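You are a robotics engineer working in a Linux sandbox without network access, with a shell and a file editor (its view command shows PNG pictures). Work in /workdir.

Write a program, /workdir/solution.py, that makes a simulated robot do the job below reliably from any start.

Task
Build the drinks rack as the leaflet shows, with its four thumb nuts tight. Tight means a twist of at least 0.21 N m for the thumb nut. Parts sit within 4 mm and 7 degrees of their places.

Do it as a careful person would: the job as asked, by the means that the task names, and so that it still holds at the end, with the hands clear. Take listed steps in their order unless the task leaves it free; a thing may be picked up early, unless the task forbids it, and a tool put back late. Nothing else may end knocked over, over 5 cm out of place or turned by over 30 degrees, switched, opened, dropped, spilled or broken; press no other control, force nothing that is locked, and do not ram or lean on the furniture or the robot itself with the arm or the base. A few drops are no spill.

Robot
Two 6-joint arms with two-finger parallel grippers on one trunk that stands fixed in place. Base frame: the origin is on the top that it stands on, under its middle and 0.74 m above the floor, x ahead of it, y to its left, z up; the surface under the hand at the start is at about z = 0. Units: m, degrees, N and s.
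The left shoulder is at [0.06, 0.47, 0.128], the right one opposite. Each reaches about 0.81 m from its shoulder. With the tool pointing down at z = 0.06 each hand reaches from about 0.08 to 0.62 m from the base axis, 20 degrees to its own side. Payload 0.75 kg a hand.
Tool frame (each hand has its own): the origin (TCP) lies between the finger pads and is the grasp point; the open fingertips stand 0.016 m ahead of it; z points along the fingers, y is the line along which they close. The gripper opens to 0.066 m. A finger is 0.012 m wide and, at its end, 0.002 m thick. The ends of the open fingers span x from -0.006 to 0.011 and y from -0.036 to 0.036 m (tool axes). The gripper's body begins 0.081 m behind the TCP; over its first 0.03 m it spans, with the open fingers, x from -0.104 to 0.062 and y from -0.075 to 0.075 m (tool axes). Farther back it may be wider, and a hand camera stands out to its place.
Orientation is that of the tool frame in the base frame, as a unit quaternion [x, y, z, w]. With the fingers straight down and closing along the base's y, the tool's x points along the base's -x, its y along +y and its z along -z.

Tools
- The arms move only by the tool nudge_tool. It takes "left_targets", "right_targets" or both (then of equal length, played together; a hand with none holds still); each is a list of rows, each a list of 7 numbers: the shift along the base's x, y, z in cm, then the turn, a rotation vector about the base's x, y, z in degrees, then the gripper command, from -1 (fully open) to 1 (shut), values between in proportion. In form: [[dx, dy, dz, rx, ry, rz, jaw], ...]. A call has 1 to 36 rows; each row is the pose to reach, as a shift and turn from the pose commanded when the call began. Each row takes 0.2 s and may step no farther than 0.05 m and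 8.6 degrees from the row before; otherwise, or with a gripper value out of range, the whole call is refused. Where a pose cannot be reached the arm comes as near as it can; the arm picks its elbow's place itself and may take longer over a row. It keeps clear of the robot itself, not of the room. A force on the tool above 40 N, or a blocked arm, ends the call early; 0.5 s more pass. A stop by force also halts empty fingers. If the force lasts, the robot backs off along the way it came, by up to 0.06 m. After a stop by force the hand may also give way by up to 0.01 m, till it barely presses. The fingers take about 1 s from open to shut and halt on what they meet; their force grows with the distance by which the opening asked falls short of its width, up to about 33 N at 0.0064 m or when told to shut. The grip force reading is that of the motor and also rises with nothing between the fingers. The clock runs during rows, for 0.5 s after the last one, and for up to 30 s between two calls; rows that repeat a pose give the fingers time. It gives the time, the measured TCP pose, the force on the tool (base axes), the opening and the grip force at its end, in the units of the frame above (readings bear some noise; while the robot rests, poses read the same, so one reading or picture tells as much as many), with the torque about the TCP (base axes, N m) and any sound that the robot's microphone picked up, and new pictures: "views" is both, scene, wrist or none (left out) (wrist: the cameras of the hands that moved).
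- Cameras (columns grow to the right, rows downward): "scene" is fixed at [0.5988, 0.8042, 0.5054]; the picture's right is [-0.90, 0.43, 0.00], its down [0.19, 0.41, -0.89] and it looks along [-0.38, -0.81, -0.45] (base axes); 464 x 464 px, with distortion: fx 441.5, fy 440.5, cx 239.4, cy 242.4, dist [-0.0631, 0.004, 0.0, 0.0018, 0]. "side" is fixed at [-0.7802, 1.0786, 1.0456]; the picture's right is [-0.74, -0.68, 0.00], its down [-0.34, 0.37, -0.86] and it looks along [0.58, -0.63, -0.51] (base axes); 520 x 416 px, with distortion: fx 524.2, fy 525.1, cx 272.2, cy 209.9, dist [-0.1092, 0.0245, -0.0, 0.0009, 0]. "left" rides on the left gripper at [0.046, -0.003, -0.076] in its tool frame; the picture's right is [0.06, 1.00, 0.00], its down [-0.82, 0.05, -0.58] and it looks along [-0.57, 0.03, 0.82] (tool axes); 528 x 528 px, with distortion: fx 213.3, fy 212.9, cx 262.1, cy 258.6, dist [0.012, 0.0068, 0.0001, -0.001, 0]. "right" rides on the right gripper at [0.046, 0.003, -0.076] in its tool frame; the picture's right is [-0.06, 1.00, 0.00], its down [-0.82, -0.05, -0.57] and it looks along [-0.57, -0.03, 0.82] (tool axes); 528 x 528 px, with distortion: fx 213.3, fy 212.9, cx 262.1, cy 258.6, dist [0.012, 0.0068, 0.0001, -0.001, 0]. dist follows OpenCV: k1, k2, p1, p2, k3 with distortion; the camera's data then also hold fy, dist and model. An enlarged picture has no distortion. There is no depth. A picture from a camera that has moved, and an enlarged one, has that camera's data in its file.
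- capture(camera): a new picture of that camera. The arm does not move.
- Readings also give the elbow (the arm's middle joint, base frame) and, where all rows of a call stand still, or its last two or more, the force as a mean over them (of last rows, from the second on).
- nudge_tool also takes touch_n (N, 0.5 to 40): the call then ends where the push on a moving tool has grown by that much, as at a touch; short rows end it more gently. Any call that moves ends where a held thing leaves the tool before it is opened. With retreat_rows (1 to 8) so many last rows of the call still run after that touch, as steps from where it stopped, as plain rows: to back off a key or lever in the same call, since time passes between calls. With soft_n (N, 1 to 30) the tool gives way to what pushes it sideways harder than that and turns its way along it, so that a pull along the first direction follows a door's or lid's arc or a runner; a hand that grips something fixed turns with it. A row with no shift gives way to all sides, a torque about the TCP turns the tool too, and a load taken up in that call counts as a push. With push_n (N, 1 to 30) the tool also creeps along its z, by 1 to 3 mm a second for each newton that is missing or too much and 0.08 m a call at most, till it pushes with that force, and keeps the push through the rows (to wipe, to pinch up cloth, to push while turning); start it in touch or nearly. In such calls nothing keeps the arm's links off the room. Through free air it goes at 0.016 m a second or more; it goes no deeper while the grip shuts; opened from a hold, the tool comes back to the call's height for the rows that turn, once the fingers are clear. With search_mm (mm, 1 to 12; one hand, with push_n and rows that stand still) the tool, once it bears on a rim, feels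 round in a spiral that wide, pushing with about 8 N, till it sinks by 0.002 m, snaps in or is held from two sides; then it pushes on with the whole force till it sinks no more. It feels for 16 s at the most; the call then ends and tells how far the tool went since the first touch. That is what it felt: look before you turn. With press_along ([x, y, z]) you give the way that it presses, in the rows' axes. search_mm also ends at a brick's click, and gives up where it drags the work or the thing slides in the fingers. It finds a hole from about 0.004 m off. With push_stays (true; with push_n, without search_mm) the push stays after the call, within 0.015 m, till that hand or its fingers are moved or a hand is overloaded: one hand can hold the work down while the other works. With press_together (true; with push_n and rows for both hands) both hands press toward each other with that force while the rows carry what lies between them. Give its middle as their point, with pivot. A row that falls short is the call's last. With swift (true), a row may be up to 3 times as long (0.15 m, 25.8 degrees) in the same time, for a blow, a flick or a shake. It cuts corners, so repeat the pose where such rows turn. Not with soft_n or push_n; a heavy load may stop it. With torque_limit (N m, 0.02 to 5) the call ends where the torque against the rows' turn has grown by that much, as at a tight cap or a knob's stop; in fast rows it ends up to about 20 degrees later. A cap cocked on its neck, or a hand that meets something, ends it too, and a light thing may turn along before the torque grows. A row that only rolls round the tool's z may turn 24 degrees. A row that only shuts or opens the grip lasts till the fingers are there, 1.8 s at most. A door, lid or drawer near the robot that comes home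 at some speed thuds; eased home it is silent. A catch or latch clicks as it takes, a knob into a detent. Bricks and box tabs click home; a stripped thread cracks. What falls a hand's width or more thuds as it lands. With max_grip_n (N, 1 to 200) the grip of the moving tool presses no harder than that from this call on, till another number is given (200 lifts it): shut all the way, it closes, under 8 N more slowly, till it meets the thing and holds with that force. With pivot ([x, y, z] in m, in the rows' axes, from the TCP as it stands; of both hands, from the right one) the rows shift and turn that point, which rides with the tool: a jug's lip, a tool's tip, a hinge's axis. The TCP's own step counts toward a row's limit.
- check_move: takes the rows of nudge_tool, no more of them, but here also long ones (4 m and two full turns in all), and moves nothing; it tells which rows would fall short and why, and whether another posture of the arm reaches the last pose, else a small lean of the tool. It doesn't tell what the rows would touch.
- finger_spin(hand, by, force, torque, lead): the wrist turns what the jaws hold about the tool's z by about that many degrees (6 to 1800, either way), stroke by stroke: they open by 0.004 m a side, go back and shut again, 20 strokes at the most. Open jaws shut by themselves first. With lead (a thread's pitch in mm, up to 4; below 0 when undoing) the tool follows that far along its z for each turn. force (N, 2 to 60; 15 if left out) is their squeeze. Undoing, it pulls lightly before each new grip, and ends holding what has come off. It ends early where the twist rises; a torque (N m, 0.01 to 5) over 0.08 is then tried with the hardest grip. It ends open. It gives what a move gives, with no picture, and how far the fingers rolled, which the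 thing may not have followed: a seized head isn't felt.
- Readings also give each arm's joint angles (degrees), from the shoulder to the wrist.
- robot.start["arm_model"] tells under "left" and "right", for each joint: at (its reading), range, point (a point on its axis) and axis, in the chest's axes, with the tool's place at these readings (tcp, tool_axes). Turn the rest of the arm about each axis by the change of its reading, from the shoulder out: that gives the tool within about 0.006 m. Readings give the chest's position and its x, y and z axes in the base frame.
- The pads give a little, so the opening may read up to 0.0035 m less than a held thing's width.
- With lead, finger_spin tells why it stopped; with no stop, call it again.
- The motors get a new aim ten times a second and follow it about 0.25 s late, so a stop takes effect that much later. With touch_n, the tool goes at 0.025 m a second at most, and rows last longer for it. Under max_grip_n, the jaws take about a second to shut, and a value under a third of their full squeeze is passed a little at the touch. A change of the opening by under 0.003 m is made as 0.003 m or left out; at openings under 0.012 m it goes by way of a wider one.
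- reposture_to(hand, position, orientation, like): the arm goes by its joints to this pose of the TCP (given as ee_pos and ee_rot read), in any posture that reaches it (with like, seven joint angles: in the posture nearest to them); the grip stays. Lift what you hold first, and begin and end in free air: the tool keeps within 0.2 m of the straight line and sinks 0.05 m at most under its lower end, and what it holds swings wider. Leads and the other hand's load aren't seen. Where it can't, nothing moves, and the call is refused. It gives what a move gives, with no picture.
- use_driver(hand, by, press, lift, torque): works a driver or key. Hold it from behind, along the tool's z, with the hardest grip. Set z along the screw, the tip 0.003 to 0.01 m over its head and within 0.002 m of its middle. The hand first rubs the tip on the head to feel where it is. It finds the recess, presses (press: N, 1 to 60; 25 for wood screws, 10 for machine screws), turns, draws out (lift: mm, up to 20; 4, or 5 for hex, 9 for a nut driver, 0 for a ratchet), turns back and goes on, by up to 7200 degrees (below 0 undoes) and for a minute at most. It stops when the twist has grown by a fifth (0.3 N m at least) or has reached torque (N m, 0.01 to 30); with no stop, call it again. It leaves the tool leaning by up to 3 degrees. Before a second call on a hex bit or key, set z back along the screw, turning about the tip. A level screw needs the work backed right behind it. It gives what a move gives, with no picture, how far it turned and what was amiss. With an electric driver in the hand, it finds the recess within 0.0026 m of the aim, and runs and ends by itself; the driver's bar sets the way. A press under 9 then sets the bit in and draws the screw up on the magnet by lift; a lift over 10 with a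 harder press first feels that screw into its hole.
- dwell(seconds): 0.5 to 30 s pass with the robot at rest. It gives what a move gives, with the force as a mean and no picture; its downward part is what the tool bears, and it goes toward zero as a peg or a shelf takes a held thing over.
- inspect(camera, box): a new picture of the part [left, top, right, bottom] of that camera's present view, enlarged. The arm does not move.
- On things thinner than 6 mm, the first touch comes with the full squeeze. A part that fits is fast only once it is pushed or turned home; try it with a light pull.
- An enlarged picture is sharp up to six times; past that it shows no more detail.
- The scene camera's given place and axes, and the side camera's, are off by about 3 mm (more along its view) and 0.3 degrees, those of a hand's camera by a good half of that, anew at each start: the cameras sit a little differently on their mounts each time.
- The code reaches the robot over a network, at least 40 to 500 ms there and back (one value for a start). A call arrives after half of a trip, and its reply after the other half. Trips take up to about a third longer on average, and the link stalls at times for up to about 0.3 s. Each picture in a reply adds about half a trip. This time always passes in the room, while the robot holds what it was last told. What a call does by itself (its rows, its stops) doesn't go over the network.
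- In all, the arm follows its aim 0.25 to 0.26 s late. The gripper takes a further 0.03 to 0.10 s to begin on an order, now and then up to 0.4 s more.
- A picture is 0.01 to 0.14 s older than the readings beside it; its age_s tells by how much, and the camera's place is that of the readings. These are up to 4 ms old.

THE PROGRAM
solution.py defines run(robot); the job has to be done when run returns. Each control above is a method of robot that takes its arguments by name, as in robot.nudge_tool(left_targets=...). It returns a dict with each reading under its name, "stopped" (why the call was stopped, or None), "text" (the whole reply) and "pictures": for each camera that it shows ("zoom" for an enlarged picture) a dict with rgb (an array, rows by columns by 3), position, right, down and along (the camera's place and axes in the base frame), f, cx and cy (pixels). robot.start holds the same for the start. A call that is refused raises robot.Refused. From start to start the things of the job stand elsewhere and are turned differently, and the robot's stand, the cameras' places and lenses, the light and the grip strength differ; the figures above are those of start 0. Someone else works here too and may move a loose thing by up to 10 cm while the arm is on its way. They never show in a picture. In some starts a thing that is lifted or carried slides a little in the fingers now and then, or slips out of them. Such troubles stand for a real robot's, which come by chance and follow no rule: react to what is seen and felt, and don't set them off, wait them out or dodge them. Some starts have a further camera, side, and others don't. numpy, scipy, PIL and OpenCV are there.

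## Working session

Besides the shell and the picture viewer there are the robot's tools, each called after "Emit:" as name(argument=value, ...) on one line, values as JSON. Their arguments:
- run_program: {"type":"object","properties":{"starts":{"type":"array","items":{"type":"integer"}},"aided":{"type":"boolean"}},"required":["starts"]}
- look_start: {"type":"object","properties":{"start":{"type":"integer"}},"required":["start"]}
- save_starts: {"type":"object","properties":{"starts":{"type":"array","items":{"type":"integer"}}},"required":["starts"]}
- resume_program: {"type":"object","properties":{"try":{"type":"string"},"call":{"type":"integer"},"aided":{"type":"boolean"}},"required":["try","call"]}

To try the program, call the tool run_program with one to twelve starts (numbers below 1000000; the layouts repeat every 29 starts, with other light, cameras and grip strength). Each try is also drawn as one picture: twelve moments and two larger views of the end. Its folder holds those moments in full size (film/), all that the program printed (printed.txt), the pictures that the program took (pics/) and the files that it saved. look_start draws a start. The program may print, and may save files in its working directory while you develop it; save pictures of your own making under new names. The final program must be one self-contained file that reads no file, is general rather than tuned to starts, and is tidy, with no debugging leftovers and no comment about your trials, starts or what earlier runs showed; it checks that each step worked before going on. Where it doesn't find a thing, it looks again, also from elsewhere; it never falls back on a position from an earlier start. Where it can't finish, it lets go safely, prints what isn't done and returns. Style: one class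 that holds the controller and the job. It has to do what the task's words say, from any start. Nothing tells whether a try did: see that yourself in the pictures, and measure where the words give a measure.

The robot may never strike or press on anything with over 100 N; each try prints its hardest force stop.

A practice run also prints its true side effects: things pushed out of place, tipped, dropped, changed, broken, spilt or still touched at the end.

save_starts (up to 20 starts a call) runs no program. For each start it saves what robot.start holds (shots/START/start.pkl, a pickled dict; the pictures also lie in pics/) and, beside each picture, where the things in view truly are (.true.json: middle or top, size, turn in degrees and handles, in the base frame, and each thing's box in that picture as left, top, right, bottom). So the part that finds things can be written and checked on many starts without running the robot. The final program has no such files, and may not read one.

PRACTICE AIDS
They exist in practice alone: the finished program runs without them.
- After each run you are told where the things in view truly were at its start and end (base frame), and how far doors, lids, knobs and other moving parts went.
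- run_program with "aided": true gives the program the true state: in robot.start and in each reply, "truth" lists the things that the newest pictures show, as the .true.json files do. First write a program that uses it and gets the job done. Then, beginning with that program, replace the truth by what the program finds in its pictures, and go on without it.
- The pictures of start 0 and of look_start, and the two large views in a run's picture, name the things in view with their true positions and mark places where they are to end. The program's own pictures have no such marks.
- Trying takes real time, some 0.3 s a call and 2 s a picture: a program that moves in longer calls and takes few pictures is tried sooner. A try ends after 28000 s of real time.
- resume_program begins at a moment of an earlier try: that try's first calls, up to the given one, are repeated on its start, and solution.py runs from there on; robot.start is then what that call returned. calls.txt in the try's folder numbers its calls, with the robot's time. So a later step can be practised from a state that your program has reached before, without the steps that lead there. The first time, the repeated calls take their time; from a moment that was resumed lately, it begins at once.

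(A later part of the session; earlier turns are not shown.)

```bash
cd /workdir; sed -n '/PLAN/,$p' runs/015_start0/out.txt | grep -v 'settle' | cut -c1-140 | head -150
```

```text
  73.0 #26 PLAN green right tilt 0.0 0.012 0.1 False
  79.3 #28   pic11 right green score 0.84 n 129 surprise 3.4 [-0.74 -1.86  3.72  0.07 -0.17 -0.61] 
  79.3 #28   TRUTH green est-true [ 0.09  0.39 -0.11] yaw 0.5 tilt 0.2 0
  84.5 #31   gripped 0.0108 33.3 [-0.21 -1.03 -4.11 -0.5   0.11  0.21]
  85.8 #33      true in hand [ 3.19 -0.68  9.45] tilt 0 w 0.0108 z 27
  87.2 #35      true in hand [ 4.27 -0.26  9.42] tilt 0 w 0.0108 z 47
  87.2 #35   lifted 0.0108 33.1
  92.4 #37      true in hand [ 5.07 -0.81  8.67] tilt 0 w 0.0108 z 60
  92.4 #38   pic12 right base score 0.90 n 741 surprise 2.1 [ 0.07  1.22 -0.31 -0.1   0.13  0.  ] 
  92.4 #39   pic13 right green score 0.73 n 180 surprise 0.5 [ 0.15  1.01 -2.06  0.83  0.01 -0.11] 
  92.4 #39   TRUTH green est-true [-1.12  0.58 -0.52] yaw -0.1 tilt 1.2 0
  92.4 #39   in hand [-0.3   0.1  -6.28  0.    0.53 -0.09] [0.34 0.59 1.32 0.3  0.23 0.27]
  94.7 #41      true in hand [ 4.41 -1.05  6.88] tilt 1 w 0.0108 z 44
  95.8 #43      true in hand [ 4.56 -1.61  6.73] tilt 1 w 0.0108 z 50
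  97.0 #45      true in hand [ 4.29 -0.96  6.66] tilt 1 w 0.0108 z 46
  98.6 #47      true in hand [ 3.72 -0.93  6.56] tilt 1 w 0.0108 z 36
  98.6 #47   entered [ 0.01  0.2   1.87  0.07  0.05 -0.24] [0.6, 0.6, 1.9]
 100.3 #49      true in hand [ 3.76 -0.85  6.23] tilt 1 w 0.0108 z 36
 100.3 #49   seated [ 0.17  0.23  1.53  0.06 -0.27  0.26] [-1.0, -0.9, 9.3]
 101.5 #51      true in hand [ 3.76 -0.85  6.33] tilt 1 w 0.0108 z 36
 103.1 #53      true in hand [ 3.35  2.17 10.19] tilt 0 w 0.0237 z 33
 106.1 #56   pic14 right green score 0.80 n 162 surprise 2.5 [ 0.59 -0.48  2.28  0.81  1.61  0.64] 
 106.1 #56   TRUTH green est-true [-1.35  0.62 -1.77] yaw 0.5 tilt 1.8 0
 106.1 #56   placed True [ 0.69 -0.64 -1.73  0.71 -1.69  0.41]
 106.1 #56 PLAN blue right tilt 0.0 0.012 0.2 False
 109.2 #58   pic15 right blue score 0.79 n 130 surprise 3.2 [ 1.69 -1.03  2.84 -0.23  0.33 -0.36] 
 109.2 #58   TRUTH blue est-true [-1.02  0.38 -0.13] yaw 0.4 tilt 0.2 0
 115.3 #62   gripped 0.0108 32.8 [-0.46 -0.   -1.47  0.01 -0.2   0.09]
 116.4 #64      true in hand [ 5.13  0.56 11.96] tilt 0 w 0.0108 z 25
 117.8 #66      true in hand [ 4.65  0.42 12.61] tilt 0 w 0.0108 z 44
 117.8 #66   lifted 0.0108 33.1
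 122.6 #68      true in hand [ 3.53 -0.41 14.75] tilt 1 w 0.0108 z 57
 122.6 #69   pic16 right base score 0.84 n 792 surprise 1.8 [ 0.17  0.44 -0.82 -0.02  0.03 -0.02] 
 122.6 #70   pic17 right blue score 0.89 n 175 surprise 0.4 [ 0.14 -0.88  1.78  0.01  0.16 -0.07] 
 122.6 #70   TRUTH blue est-true [-1.4   0.23 -0.57] yaw 0.4 tilt 0.3 1
 122.6 #70   in hand [-0.15  0.07  0.41 -0.09 -0.06 -0.15] [0.3  0.54 1.27 0.28 0.21 0.24]
 124.7 #72      true in hand [ 4.27 -0.58 13.73] tilt 1 w 0.0108 z 47
 125.9 #74      true in hand [ 3.7  -0.27 13.42] tilt 1 w 0.0108 z 47
 127.1 #76      true in hand [ 3.44 -0.4  12.93] tilt 1 w 0.0108 z 46
 128.6 #78      true in hand [ 4.31 -0.36 13.64] tilt 1 w 0.0108 z 35
 128.6 #78   entered [ 0.65  0.11  1.23 -0.04 -0.37  0.21] [0.6, 0.2, 1.2]
 130.4 #80      true in hand [ 4.53 -0.54 13.42] tilt 1 w 0.0108 z 33
 130.4 #80   seated [ 0.45  0.35 -1.    0.05 -0.28  0.07] [0.6, 2.8, 7.0]
 131.6 #82      true in hand [ 4.43 -0.78 12.79] tilt 1 w 0.0108 z 34
 133.1 #84      true in hand [ 4.26 -0.22 14.11] tilt 0 w 0.0237 z 33
 136.2 #87   pic18 right blue score 0.73 n 195 surprise 1.1 [-0.19  0.38 -0.78  0.95 -0.53  0.23] 
 136.2 #87   TRUTH blue est-true [-0.88 -0.7   0.71] yaw -0.3 tilt 1.0 0
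 136.2 #87   placed True [ 0.16 -0.29  0.71 -0.94 -0.23 -0.5 ]
 136.2 #87 PLAN purple right tilt 0.0 0.012 0.2 False
 140.9 #89   pic19 right purple score 0.86 n 132 surprise 1.8 [ 1.41 -0.95  1.04  0.25 -0.27  0.24] 
 140.9 #89   TRUTH purple est-true [-0.69 -0.37 -0.08] yaw -0.3 tilt 0.2 0
 146.4 #92   gripped 0.0108 33.5 [ 0.14  0.03 -0.05  0.06 -0.25 -0.31]
 147.5 #94      true in hand [ 4.01 -0.06 13.54] tilt 0 w 0.0108 z 24
 148.9 #96      true in hand [ 3.34 -0.24 13.25] tilt 0 w 0.0108 z 44
 148.9 #96   lifted 0.0108 32.2
 153.7 #98      true in hand [ 3.93 -0.19 16.58] tilt 1 w 0.0108 z 56
 153.7 #99   pic20 right base score 0.75 n 693 surprise 1.3 [ 0.11  0.34 -0.4  -0.13  0.08 -0.03] 
 153.7 #100   pic21 right purple score 0.83 n 172 surprise 0.6 [ 0.01 -1.74  2.79 -0.54 -0.08 -0.24] 
 153.7 #100   TRUTH purple est-true [-0.31  0.21 -0.56] yaw 0.3 tilt 0.2 1
 153.7 #100   in hand [-0.24  0.02  3.11  0.23 -0.7  -0.15] [0.28 0.52 1.22 0.32 0.22 0.23]
 155.8 #102      true in hand [ 4.55  0.35 15.61] tilt 1 w 0.0108 z 46
 157.0 #104      true in hand [ 3.74  0.23 15.35] tilt 1 w 0.0108 z 47
 158.6 #106      true in hand [ 4.71 -0.14 15.79] tilt 1 w 0.0108 z 35
 158.6 #106   entered [ 0.8   0.89  0.63  0.37 -0.35 -0.02] [1.0, 1.0, 1.3]
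 160.3 #108      true in hand [ 4.32  0.06 15.98] tilt 1 w 0.0108 z 34
 160.3 #108   seated [ 0.91  1.46 -0.18  0.21 -0.03 -0.03] [-0.3, -0.1, 1.7]
 161.5 #110      true in hand [ 4.43 -0.24 15.98] tilt 1 w 0.0108 z 34
 163.1 #112      true in hand [ 4.93 -0.59 16.85] tilt 0 w 0.0237 z 33
 166.0 #115   pic22 right purple score 0.79 n 157 surprise 1.6 [-0.44  0.17  1.29 -0.24 -0.89 -0.9 ] 
 166.0 #115   TRUTH purple est-true [-0.56 -0.15 -0.79] yaw 0.3 tilt 1.2 0
 166.0 #115   placed True [-0.6  -0.66 -0.84 -0.12  1.2   0.22]
 166.0 #115 PLAN divider right tilt 0.0 0.005 0.1 False
 171.4 #117   pic23 right tray score 0.87 n 1047 surprise 1.8 [ 0.24  0.84 -0.75 -0.13 -0.16 -0.01] 
 171.4 #117   pic23 right divider score 0.98 n 99 surprise 0.5 [ 0.18  0.12 -0.1   0.13 -0.07 -0.04] 
 171.4 #117   TRUTH divider est-true [-0.27 -0.56  0.07] yaw 0.2 tilt 0.1 0
 176.8 #120   gripped 0.0039 33.3 [-0.71  1.39 -1.09 -0.17 -0.23 -0.31]
 178.1 #122      true in hand [ 2.85  0.67 20.33] tilt 0 w 0.0039 z 46
 179.5 #124      true in hand [ 3.3   0.83 18.91] tilt 0 w 0.0039 z 67
 179.5 #124   lifted 0.0039 33.0
 186.8 #126      true in hand [ 2.27  0.88 20.86] tilt 0 w 0.0039 z 70
 186.8 #127   pic24 right base score 0.70 n 769 surprise 1.8 [ 0.2   0.68 -0.76 -0.05  0.05  0.  ] 
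 186.8 #128   pic25 right divider score 0.88 n 114 surprise 0.9 [ 0.04 -0.1   2.78 -3.56  0.32 -0.08] 
 186.8 #128   TRUTH divider est-true [ 0.97 -0.53 -1.23] yaw 0.5 tilt 3.7 0
 186.8 #128   in hand [-1.41 -0.05  1.26 -0.01 -3.34 -0.24] [0.81 0.78 1.25 0.96 0.88 0.22]
 189.0 #130      true in hand [ 3.32  0.69 20.45] tilt 4 w 0.0039 z 61
 190.2 #132      true in hand [ 3.03 -0.25 20.27] tilt 4 w 0.0039 z 61
 191.3 #134      true in hand [ 2.84  0.14 20.14] tilt 3 w 0.0039 z 62
 192.5 #136      true in hand [ 2.71 -0.41 20.24] tilt 3 w 0.0039 z 62
 194.1 #138      true in hand [ 2.75  0.62 20.02] tilt 3 w 0.0039 z 51
 194.1 #138   entered [ 1.6   0.73  5.68  0.09 -0.15  0.13] [0.2, 0.4, 2.4]
 196.0 #140      true in hand [ 2.52 -0.14 20.12] tilt 3 w 0.0039 z 45
 196.0 #140   seated [ 2.54  0.55 -0.2   0.2  -0.49 -0.14] [4.1, 3.6, 2.3]
 197.2 #142      true in hand [ 2.52 -0.15 20.12] tilt 3 w 0.0039 z 45
 198.8 #144      true in hand [ 3.61 -0.26 22.27] tilt 0 w 0.0168 z 43
 201.8 #147   pic26 right divider score 1.00 n 119 surprise 1.4 [ 0.46  0.76 -1.    1.18 -0.41 -0.04] 
 201.8 #147   TRUTH divider est-true [-0.43 -0.05  1.03] yaw -0.0 tilt 1.2 0
 201.8 #147   placed True [-0.22  0.16  0.98 -0.32  1.18 -0.18]
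 201.8 #147 PLAN divider right tilt 0.0 0.005 0.1 False
 207.8 #149   pic27 right tray score 0.84 n 1105 surprise 1.0 [-0.03  0.29 -0.38 -0.04 -0.09 -0.01] 
 207.8 #149   pic27 right divider score 0.99 n 97 surprise 0.4 [ 0.12  0.09 -0.    0.16 -0.03 -0.08] 
 207.8 #149   TRUTH divider est-true [ 0.07 -0.51  0.06] yaw 0.2 tilt 0.2 0
 213.4 #152   gripped 0.0039 32.7 [-0.55  0.43 -0.54  0.07  0.04  0.14]
 214.7 #154      true in hand [ 3.75  0.48 20.3 ] tilt 0 w 0.0039 z 46
 216.0 #156      true in hand [ 3.56  0.17 19.39] tilt 0 w 0.0039 z 67
 216.0 #156   lifted 0.0039 32.7
 222.1 #158      true in hand [ 2.98  0.03 21.23] tilt 0 w 0.0039 z 71
 222.1 #159   pic28 right base score 0.75 n 750 surprise 1.5 [ 0.15  0.32 -0.69  0.    0.09  0.01] 
 222.1 #160   pic29 right divider score 0.86 n 207 surprise 1.7 [-0.46  1.68 -0.93 -2.1  -1.27 -0.85] 
 222.1 #160   TRUTH divider est-true [ 0.27 -1.38  2.26] yaw -0.3 tilt 2.7 0
 222.1 #160   in hand [-0.9  -0.11 -2.16  1.63 -2.04  0.03] [0.38 0.26 1.36 0.19 0.25 0.22]
 224.2 #162      true in hand [ 3.29  0.37 21.16] tilt 3 w 0.0039 z 56
 225.4 #164      true in hand [ 2.93  0.74 20.7 ] tilt 3 w 0.0039 z 56
 226.6 #166      true in hand [ 3.49  0.79 20.75] tilt 3 w 0.0039 z 58
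 227.8 #168      true in hand [ 3.79  0.92 20.57] tilt 3 w 0.0039 z 58
 229.3 #170      true in hand [ 3.33  0.66 21.1 ] tilt 2 w 0.0039 z 46
 229.3 #170   entered [ 1.41 -0.97  5.18 -0.25 -0.26 -0.17] [-0.2, 0.1, 1.2]
 231.3 #172      true in hand [ 2.49  0.24 20.63] tilt 1 w 0.0039 z 43
 231.3 #172   seated [ 0.6  -0.4   1.74  0.11 -0.36  0.1 ] [-1.2, -0.2, 10.9]
 232.5 #174      true in hand [ 2.49  0.34 20.74] tilt 1 w 0.0039 z 43
 234.0 #176      true in hand [ 3.54  0.03 20.64] tilt 0 w 0.0168 z 43
 237.0 #179   pic30 right divider score 0.92 n 119 surprise 0.3 [ 0.34 -0.08 -0.06 -0.17 -0.14 -0.28] 
 237.0 #179   TRUTH divider est-true [-0.61 -0.03  0.06] yaw 0.3 tilt 0.3 0
 237.0 #179   placed True [-0.01  0.17  0.01 -0.29 -0.16  0.15]
 237.0 #179 PLAN post right tilt 40.0 0.02 2.9 False
 241.8 #181   pic31 right tray score 0.81 n 651 surprise 1.1 [ 0.39 -0.45 -0.68  0.06 -0.04 -0.  ] 
 241.8 #181   pic31 right post score 0.87 n 142 surprise 0.6 [ 0.12 -0.21 -0.41 -0.25 -0.03 -0.08] 
 241.8 #181   TRUTH post est-true [-0.53  0.22 -0.02] yaw 0.2 tilt 0.3 0
 247.4 #184   gripped 0.0192 33.3 [ 1.64  0.51  1.3   0.04 -0.29  0.2 ]
 249.1 #186      true in hand [32.06  0.34 41.22] tilt 1 w 0.0192 z 100
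 250.4 #188      true in hand [31.81 -0.5  41.39] tilt 1 w 0.0192 z 120
 250.4 #188   lifted 0.0192 32.7
 258.1 #190      true in hand [32.14 -0.37 42.63] tilt 1 w 0.0192 z 129
 258.1 #191   pic32 right base score 0.86 n 108 surprise 2.0 [ 0.76  0.49 -0.89  0.07 -0.    0.19] 
 258.1 #192   pic33 right post score 0.89 n 109 surprise 0.8 [ 0.03  0.19  2.79  0.72 -0.01 -0.23] 
 258.1 #192   TRUTH post est-true [-1.37  0.59 15.37] yaw 0.5 tilt 0.9 1
 258.1 #192   in hand [ 0.11  0.01  2.3   0.09  1.01 -0.18] [0.85 0.39 0.67 0.17 0.58 1.18]
 260.1 #194      true in hand [32.63  0.04 41.86] tilt 0 w 0.0192 z 117
 261.3 #196      true in hand [32.2  -0.02 41.86] tilt 1 w 0.0192 z 118
 263.0 #198      true in hand [33.25 -0.02 42.78] tilt 1 w 0.0192 z 107
 263.0 #198   entered [ 0.17  0.05 22.58  0.12  0.03  0.3 ] [1.0, 1.4, 1.0]
 265.6 #200      true in hand [33.12  0.57 40.57] tilt 0 w 0.0192 z 101
 265.6 #200   seated [ 2.2   4.36 14.89  0.91 -1.2   0.27] [2.6, 3.8, 13.7]
 265.6 #201   pic34 right post score 0.99 n 84 surprise 1.0 [ 0.24 -2.69 -0.54  2.91 -0.29  0.81] 
 265.6 #201   TRUTH post est-true [-0.95  0.36 12.81] yaw -0.1 tilt 2.0 0
 268.1 #203      true in hand [32.17  0.24 41.  ] tilt 2 w 0.0192 z 133
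 268.1 #204   pic35 right base score 0.93 n 46 surprise 0.8 [ 0.41  0.23 -0.12 -0.01  0.07  0.06] 
 268.1 #205   pic36 right post score 0.90 n 111 surprise 0.5 [-0.15 -0.07  0.59 -1.74  0.13 -0.27] 
 268.1 #205   TRUTH post est-true [-0.15 -0.42 12.73] yaw 0.3 tilt 1.6 2
 268.1 #205   in hand [ 2.01 -0.03  4.37 -0.16  2.17  0.34] [0.89 0.38 0.59 0.18 0.59 1.17]
 270.1 #207      true in hand [32.73  0.22 41.61] tilt 1 w 0.0192 z 125
```

```bash
cd /workdir; ls; ls dev; wc -l dev/*.py solution.py; cat solution.py; cat dev/geom.py dev/shapes.py
```

```text
dev
pics
runs
shots
solution.py
start0
tmp
Pdeck.pkl
__pycache__
arm.py
cal1.py
cal2.py
cal3.py
cal4.py
cal5.py
core.py
devlog.py
explib.py
fake.py
fr.py
geo.py
geo2.py
geo3.py
geom.py
kin.py
models.py
montage.py
ov.py
plan.py
shapes.py
sight.py
skills.py
t1.py
tab.py
tile.py
tp.py
vis.py
   21 dev/arm.py
   19 dev/cal1.py
   14 dev/cal2.py
   19 dev/cal3.py
   45 dev/cal4.py
    9 dev/cal5.py
  272 dev/core.py
   58 dev/devlog.py
   28 dev/explib.py
   22 dev/fake.py
   17 dev/fr.py
   43 dev/geo.py
    7 dev/geo2.py
    7 dev/geo3.py
  118 dev/geom.py
   18 dev/kin.py
   33 dev/models.py
   15 dev/montage.py
   19 dev/ov.py
  248 dev/plan.py
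   88 dev/shapes.py
  181 dev/sight.py
  151 dev/skills.py
   18 dev/t1.py
   13 dev/tab.py
   15 dev/tile.py
   26 dev/tp.py
  148 dev/vis.py
   31 solution.py
 1703 total
import sys,os; os.environ['OMP_NUM_THREADS']='1'; sys.path.insert(0,'/workdir/dev')
from devlog import *
from skills import *
import fake, traceback
class X(Log,Skills):
    watch=1; keep_fits=1
    def go(s,arm,p,yaw,tilt):
        q=s.posture(arm,pose(p,pointing(yaw*DEG,tilt*DEG)))
        if q is None: s.say('unreachable',p); return False
        s.travel(arm,q); return True
def run(robot):
    s=X(Spy(robot)); L,R=s.arms; s.furnish(); s.grips={k:grips_for(k) for k in list(GRIPS)+['nut']}
    fake.populate(s,fake.truth(0))
    for p in((.147,.15),): pass
    for arm in s.arms: arm.lost=True
    s.park(L); s.park(R)
    for arm,m in((R,-1),(L,1)):
        for k,(p,yaw,tilt) in enumerate((([.33,m*.12,.27],-m*60,20),([.25,m*.02,.25],0,20),([.36,0,.2],-m*90,10),([.36,m*.25,.28],0,10),([.3,m*.1,.26],-m*140,20))):
            if s.go(arm,p,yaw,tilt):
                v=s.photograph(arm)
                for t in (s.base,s.tray,s.deck): s.measure(v,t,count=100)
        s.park(arm)
    def do(kind,parent,at,z=FLOOR):
        th=next(t for t in s.things if t.kind==kind and not getattr(t,'done',0)); th.done=1
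        s.install(th,parent,pose(np.r_[at,z]*MM))
    try:
        for c,at in zip(TAG_COLOURS[:3],TAG_SLOTS): do(c,s.base,at)
        for at in DIVIDER_SLOTS: do('divider',s.base,at)
        for at in CORNERS: do('post',s.base,at)
    except Exception: s.say(traceback.format_exc())
    pickle.dump({k:v for k,v in vars(s).items() if k not in('robot','out','reply')},open('state.pkl','wb'))
import cv2
import numpy as np
from types import SimpleNamespace as Record
from itertools import islice, product
from scipy.spatial import ConvexHull
from scipy.spatial.distance import cdist
from scipy.spatial.transform import Rotation

MM, DEG = 1e-3, np.pi / 180
UP = np.array([0., 0., 1.])


# ---------------------------------------------------------------- poses

def unit(vectors):
    return vectors / (np.linalg.norm(vectors, axis=-1, keepdims=True) + 1e-12)


def turn(vector):
    return cv2.Rodrigues(np.asarray(vector, float))[0]


def turn_of(matrix):
    return Rotation.from_matrix(matrix[:3, :3]).as_rotvec()


def pose(place=(0, 0, 0), axes=None):
    T = np.eye(4)
    T[:3, 3] = place
    if axes is not None:
        T[:3, :3] = axes
    return T


def spin(axis, angle):
    """Rotation matrix about the x, y or z axis (0, 1, 2)."""
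    R, i, j = np.eye(3), (axis + 1) % 3, (axis + 2) % 3
    R[i, i] = R[j, j] = np.cos(angle)
    R[j, i] = np.sin(angle)
    R[i, j] = -R[j, i]
    return R


def inverse(T):
    return pose(-T[:3, :3].T @ T[:3, 3], T[:3, :3].T)


def apply(T, points):
    return np.asarray(points) @ T[:3, :3].T + T[:3, 3]


def twist(step, centre=np.zeros(3)):
    """The motion that turns by step[3:] about centre and shifts by step[:3]."""
    R = turn(step[3:])
    return pose(centre - R @ centre + step[:3], R)


def untwist(T, centre=np.zeros(3)):
    return np.r_[apply(T, centre) - centre, turn_of(T)]


def raised(T, height):
    return pose(height * UP) @ T


def pointing(yaw, tilt):
    """Tool axes with the fingers down, then leaned forward by tilt and turned by yaw."""
    return spin(2, yaw) @ spin(1, np.pi - tilt)


# ---------------------------------------------------------------- arm

UPPER_ARM, FOREARM, HAND = np.array([.0596, 0, .3]), .3, .1998
TOOL_AXES = spin(1, np.pi / 2)
JOINT_AXES = (2, 1, 1, 0, 1, 0)


def links(q):
    """Frames of the six links and of the tool, from the shoulder."""
    frames, T = [], np.eye(4)
    for offset, axis, angle in zip((0, 0, UPPER_ARM, (FOREARM, 0, 0), 0, 0), JOINT_AXES, q):
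        T = T @ pose(offset, spin(axis, angle))
        frames.append(T)
    return frames + [T @ pose((HAND, 0, 0), TOOL_AXES)]


def joints_for(T):
    """Joint angles (elbow up) for a tool pose given from the shoulder, or None."""
    wrist, upper = T[:3, 3] - HAND * T[:3, 2], np.hypot(UPPER_ARM[0], UPPER_ARM[2])
    span = np.sqrt(wrist @ wrist)
    if not .1 < span < upper + FOREARM - 1e-4:
        return None
    waist, rise = np.arctan2(wrist[1], wrist[0]), np.arcsin(wrist[2] / span)
    shoulder = (np.arcsin((upper ** 2 + span ** 2 - FOREARM ** 2) / (2 * upper * span))
                - rise - np.arctan2(UPPER_ARM[0], UPPER_ARM[2]))
    slope = np.arccos((FOREARM ** 2 + span ** 2 - upper ** 2) / (2 * FOREARM * span)) - rise
    M = (spin(2, waist) @ spin(1, slope)).T @ T[:3, :3] @ TOOL_AXES.T
    return np.array([waist, shoulder, slope - shoulder, np.arctan2(M[1, 0], -M[2, 0]),
                     np.arccos(np.clip(M[0, 0], -1, 1)), np.arctan2(M[0, 1], M[0, 2])])


def jacobian(q):
    frames = links(q)
    axes = np.array([T[:3, axis] for T, axis in zip(frames, JOINT_AXES)])
    levers = frames[6][:3, 3] - np.array([T[:3, 3] for T in frames[:6]])
    return np.c_[np.cross(axes, levers), axes].T


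def gravity(q):
    """Rough torque of the arm's own weight on each joint."""
    frames = links(q)
    torque = np.zeros(6)
    for link, mass, centre in ((1, .8, (.02, 0, .226)), (2, .74, (.19, 0, 0)), (5, .8, (.09, 0, .015))):
        at = apply(frames[link], centre)
        for j in range(link + 1):
            lever, axis = at - frames[j][:3, 3], frames[j][:3, JOINT_AXES[j]]
            torque[j] += 9.81 * mass * (lever[0] * axis[1] - lever[1] * axis[0])
    return torque
from geom import *

# ---------------------------------------------------------------- shapes (lengths in mm)

COLOURS = dict(table=(92, 122, 100), plate=(178, 176, 196), wall=(96, 95, 104), wood=(176, 142, 104),
               post=(165, 165, 182), stud=(130, 128, 128), divider=(205, 140, 150), sign=(195, 190, 190),
               nut=(52, 48, 50), hole=(22, 22, 22), card=(200, 195, 185), unknown=(np.nan,) * 3,
               red=(190, 45, 45), orange=(215, 120, 35), yellow=(215, 190, 50),
               green=(45, 140, 70), blue=(45, 90, 190), purple=(125, 60, 165))


def solid(corners, colour):
    """A convex solid: its face planes, and its edges with the two faces that meet in each."""
    corners = np.asarray(corners, float) * MM
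    hull = ConvexHull(corners)
    _, first, face = np.unique(np.round(hull.equations, 6) + 0., axis=0, return_index=True, return_inverse=True)
    face = face.ravel()
    edges = np.array([(*np.delete(triangle, k), face[i], face[j]) for i, triangle in enumerate(hull.simplices)
                      for k, j in enumerate(hull.neighbors[i]) if face[i] < face[j]])
    return Record(planes=hull.equations[first] * [1, 1, 1, -1], edges=corners[edges[:, :2]], faces=edges[:, 2:],
                  colours=np.tile(COLOURS[colour], (len(first), 1)), corners=corners)


def block(x, y, size_x, size_y, foot, top, colour):
    return [solid([(x + a * size_x / 2, y + b * size_y / 2, z) for a in (-1, 1) for b in (-1, 1)
                   for z in (foot, top)], colour)]


def disc(x, y, width, foot, top, colour, sides=12):
    radius = width / (1 + np.cos(np.pi / sides))
    return [solid([(x + radius * np.cos(a), y + radius * np.sin(a), z)
                   for a in np.arange(sides) * 2 * np.pi / sides for z in (foot, top)], colour)]


def socket(x, y, size_x, size_y, foot, height, rim=1.5, chamfer=2.):
    """Four walls, 3 mm thick, with a chamfered mouth."""
    top = foot + height
    cut = ((0, foot), (0, top), (rim, top), (3, top - chamfer), (3, foot))
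    return [solid([(x + a * (size_x / 2 - inset), y + b * (size_y / 2 - inset), z) for a, b in ends
                   for inset, z in cut], 'wall')
            for ends in (((-1, -1), (-1, 1)), ((1, -1), (1, 1)), ((-1, -1), (1, -1)), ((-1, 1), (1, 1)))]


def shape(*pieces, rounding=0.):
    """Joins pieces (lists of solids) into one shape; each piece also gives one box to keep clear of."""
    solids = [s for piece in pieces for s in piece]
    counts = [len(s.planes) for s in solids]
    first = np.cumsum([0] + counts[:-1])
    bounds = np.array([(c.min(0), c.max(0)) for c in (np.concatenate([s.corners for s in p]) for p in pieces)])
    joined = {key: np.concatenate([vars(s)[key] for s in solids]) for key in ('planes', 'edges', 'colours', 'corners')}
    return Record(**joined, faces=np.concatenate([s.faces + k for s, k in zip(solids, first)]), first=first,
                  owner=np.repeat(np.arange(len(solids)), counts), boxes=bounds,
                  low=bounds[:, 0].min(0), high=bounds[:, 1].max(0), rounding=rounding * MM)


FLOOR = 18
TAG_SLOTS = [(-63, y) for y in (86, 0, -86)]
DIVIDER_SLOTS = [(2, y) for y in (43, -43)]
CORNERS = [(56, 145), (-56, 145), (56, -145), (-56, -145)]
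SIGN_SLOT = (64, 0)
TRAY_DIVIDERS = [(-110, y) for y in (78, 26, -26, -78)]
TRAY_POSTS = [(90, y) for y in (87, 29, -29, -87)]
BAYS = ([socket(*at, 19, 43, FLOOR, 8) for at in TAG_SLOTS] + [socket(*at, 87, 12, FLOOR, 12) for at in DIVIDER_SLOTS])
SHAPES = dict(
    table=shape(block(300, 0, 900, 1400, -20, 0, 'table')),
    base=shape(block(0, 0, 150, 324, 4, FLOOR, 'plate'), *BAYS,
               *[socket(*at, 26.8, 26.8, FLOOR, 28, 1, 3) for at in CORNERS]),
    deck=shape(block(0, 0, 150, 324, FLOOR - 3, FLOOR, 'plate'), *BAYS, socket(*SIGN_SLOT, 12, 157, FLOOR, 12),
               *[block(x, 0, 3, 324, 0, FLOOR - 3, 'plate') for x in (-73.5, 73.5)],
               *[disc(*at, 7.6, FLOOR - 3.05, FLOOR + .05, 'hole') for at in CORNERS]),
    tray=shape(block(-25, 0, 290, 230, 0, 8, 'wood'), socket(0, 0, 13, 159, 8, 10),
               *[socket(*at, 89, 13, 8, 10) for at in TRAY_DIVIDERS],
               *[socket(*at, 28.8, 28.8, 8, 22, 1, 3) for at in TRAY_POSTS]),
    leaflet=shape(block(2, 0, 4, 428, 0, 306, 'card')),
    pedestal=shape(disc(0, 0, 215, 0, 24, 'unknown', 8), disc(0, 0, 150, 24, 165, 'unknown', 8),
                   block(-130, 0, 150, 170, 0, 80, 'unknown')),
    mast=shape(disc(0, 0, 90, -10, 80, 'unknown', 8), disc(0, 0, 45, 80, 800, 'unknown', 8)),
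    divider=shape(block(0, 0, 80, 5, 0, 50, 'divider'), rounding=1.),
    post=shape(block(0, 0, 20, 20, 0, 150, 'post'), disc(0, 0, 5.8, 150, 166, 'stud', 8), rounding=1.),
    sign=shape(block(0, 0, 5, 150, 0, 60, 'sign'), rounding=.5),
    nut=shape(disc(0, 0, 29, 0, 16, 'nut', 16)),
    **{colour: shape(block(0, 0, 12, 36, 0, 30, colour), rounding=1.)
       for colour in ('red', 'orange', 'yellow', 'green', 'blue', 'purple')})
FINGER = [[(9.5, -.3, 16), (-1.5, -.3, 15.5), (9.5, 2.5, 16), (-1.5, 2.5, 15.5), (21, 5, -40), (21.5, 24, -42),
           (-21, 6.5, -61), (-21, 28, -61), (22, 5, -61), (22, 28, -61)],
          [(x, y, z) for x, z in ((20, -42), (25, -44), (28, -50), (28, -60), (18, -82), (-22, -82), (-21, -61))
           for y in (4.5, 29)]]
FINGERS = {side: shape(*[[solid(np.array(part) * [1, side, 1], 'unknown')] for part in FINGER]) for side in (-1, 1)}
```

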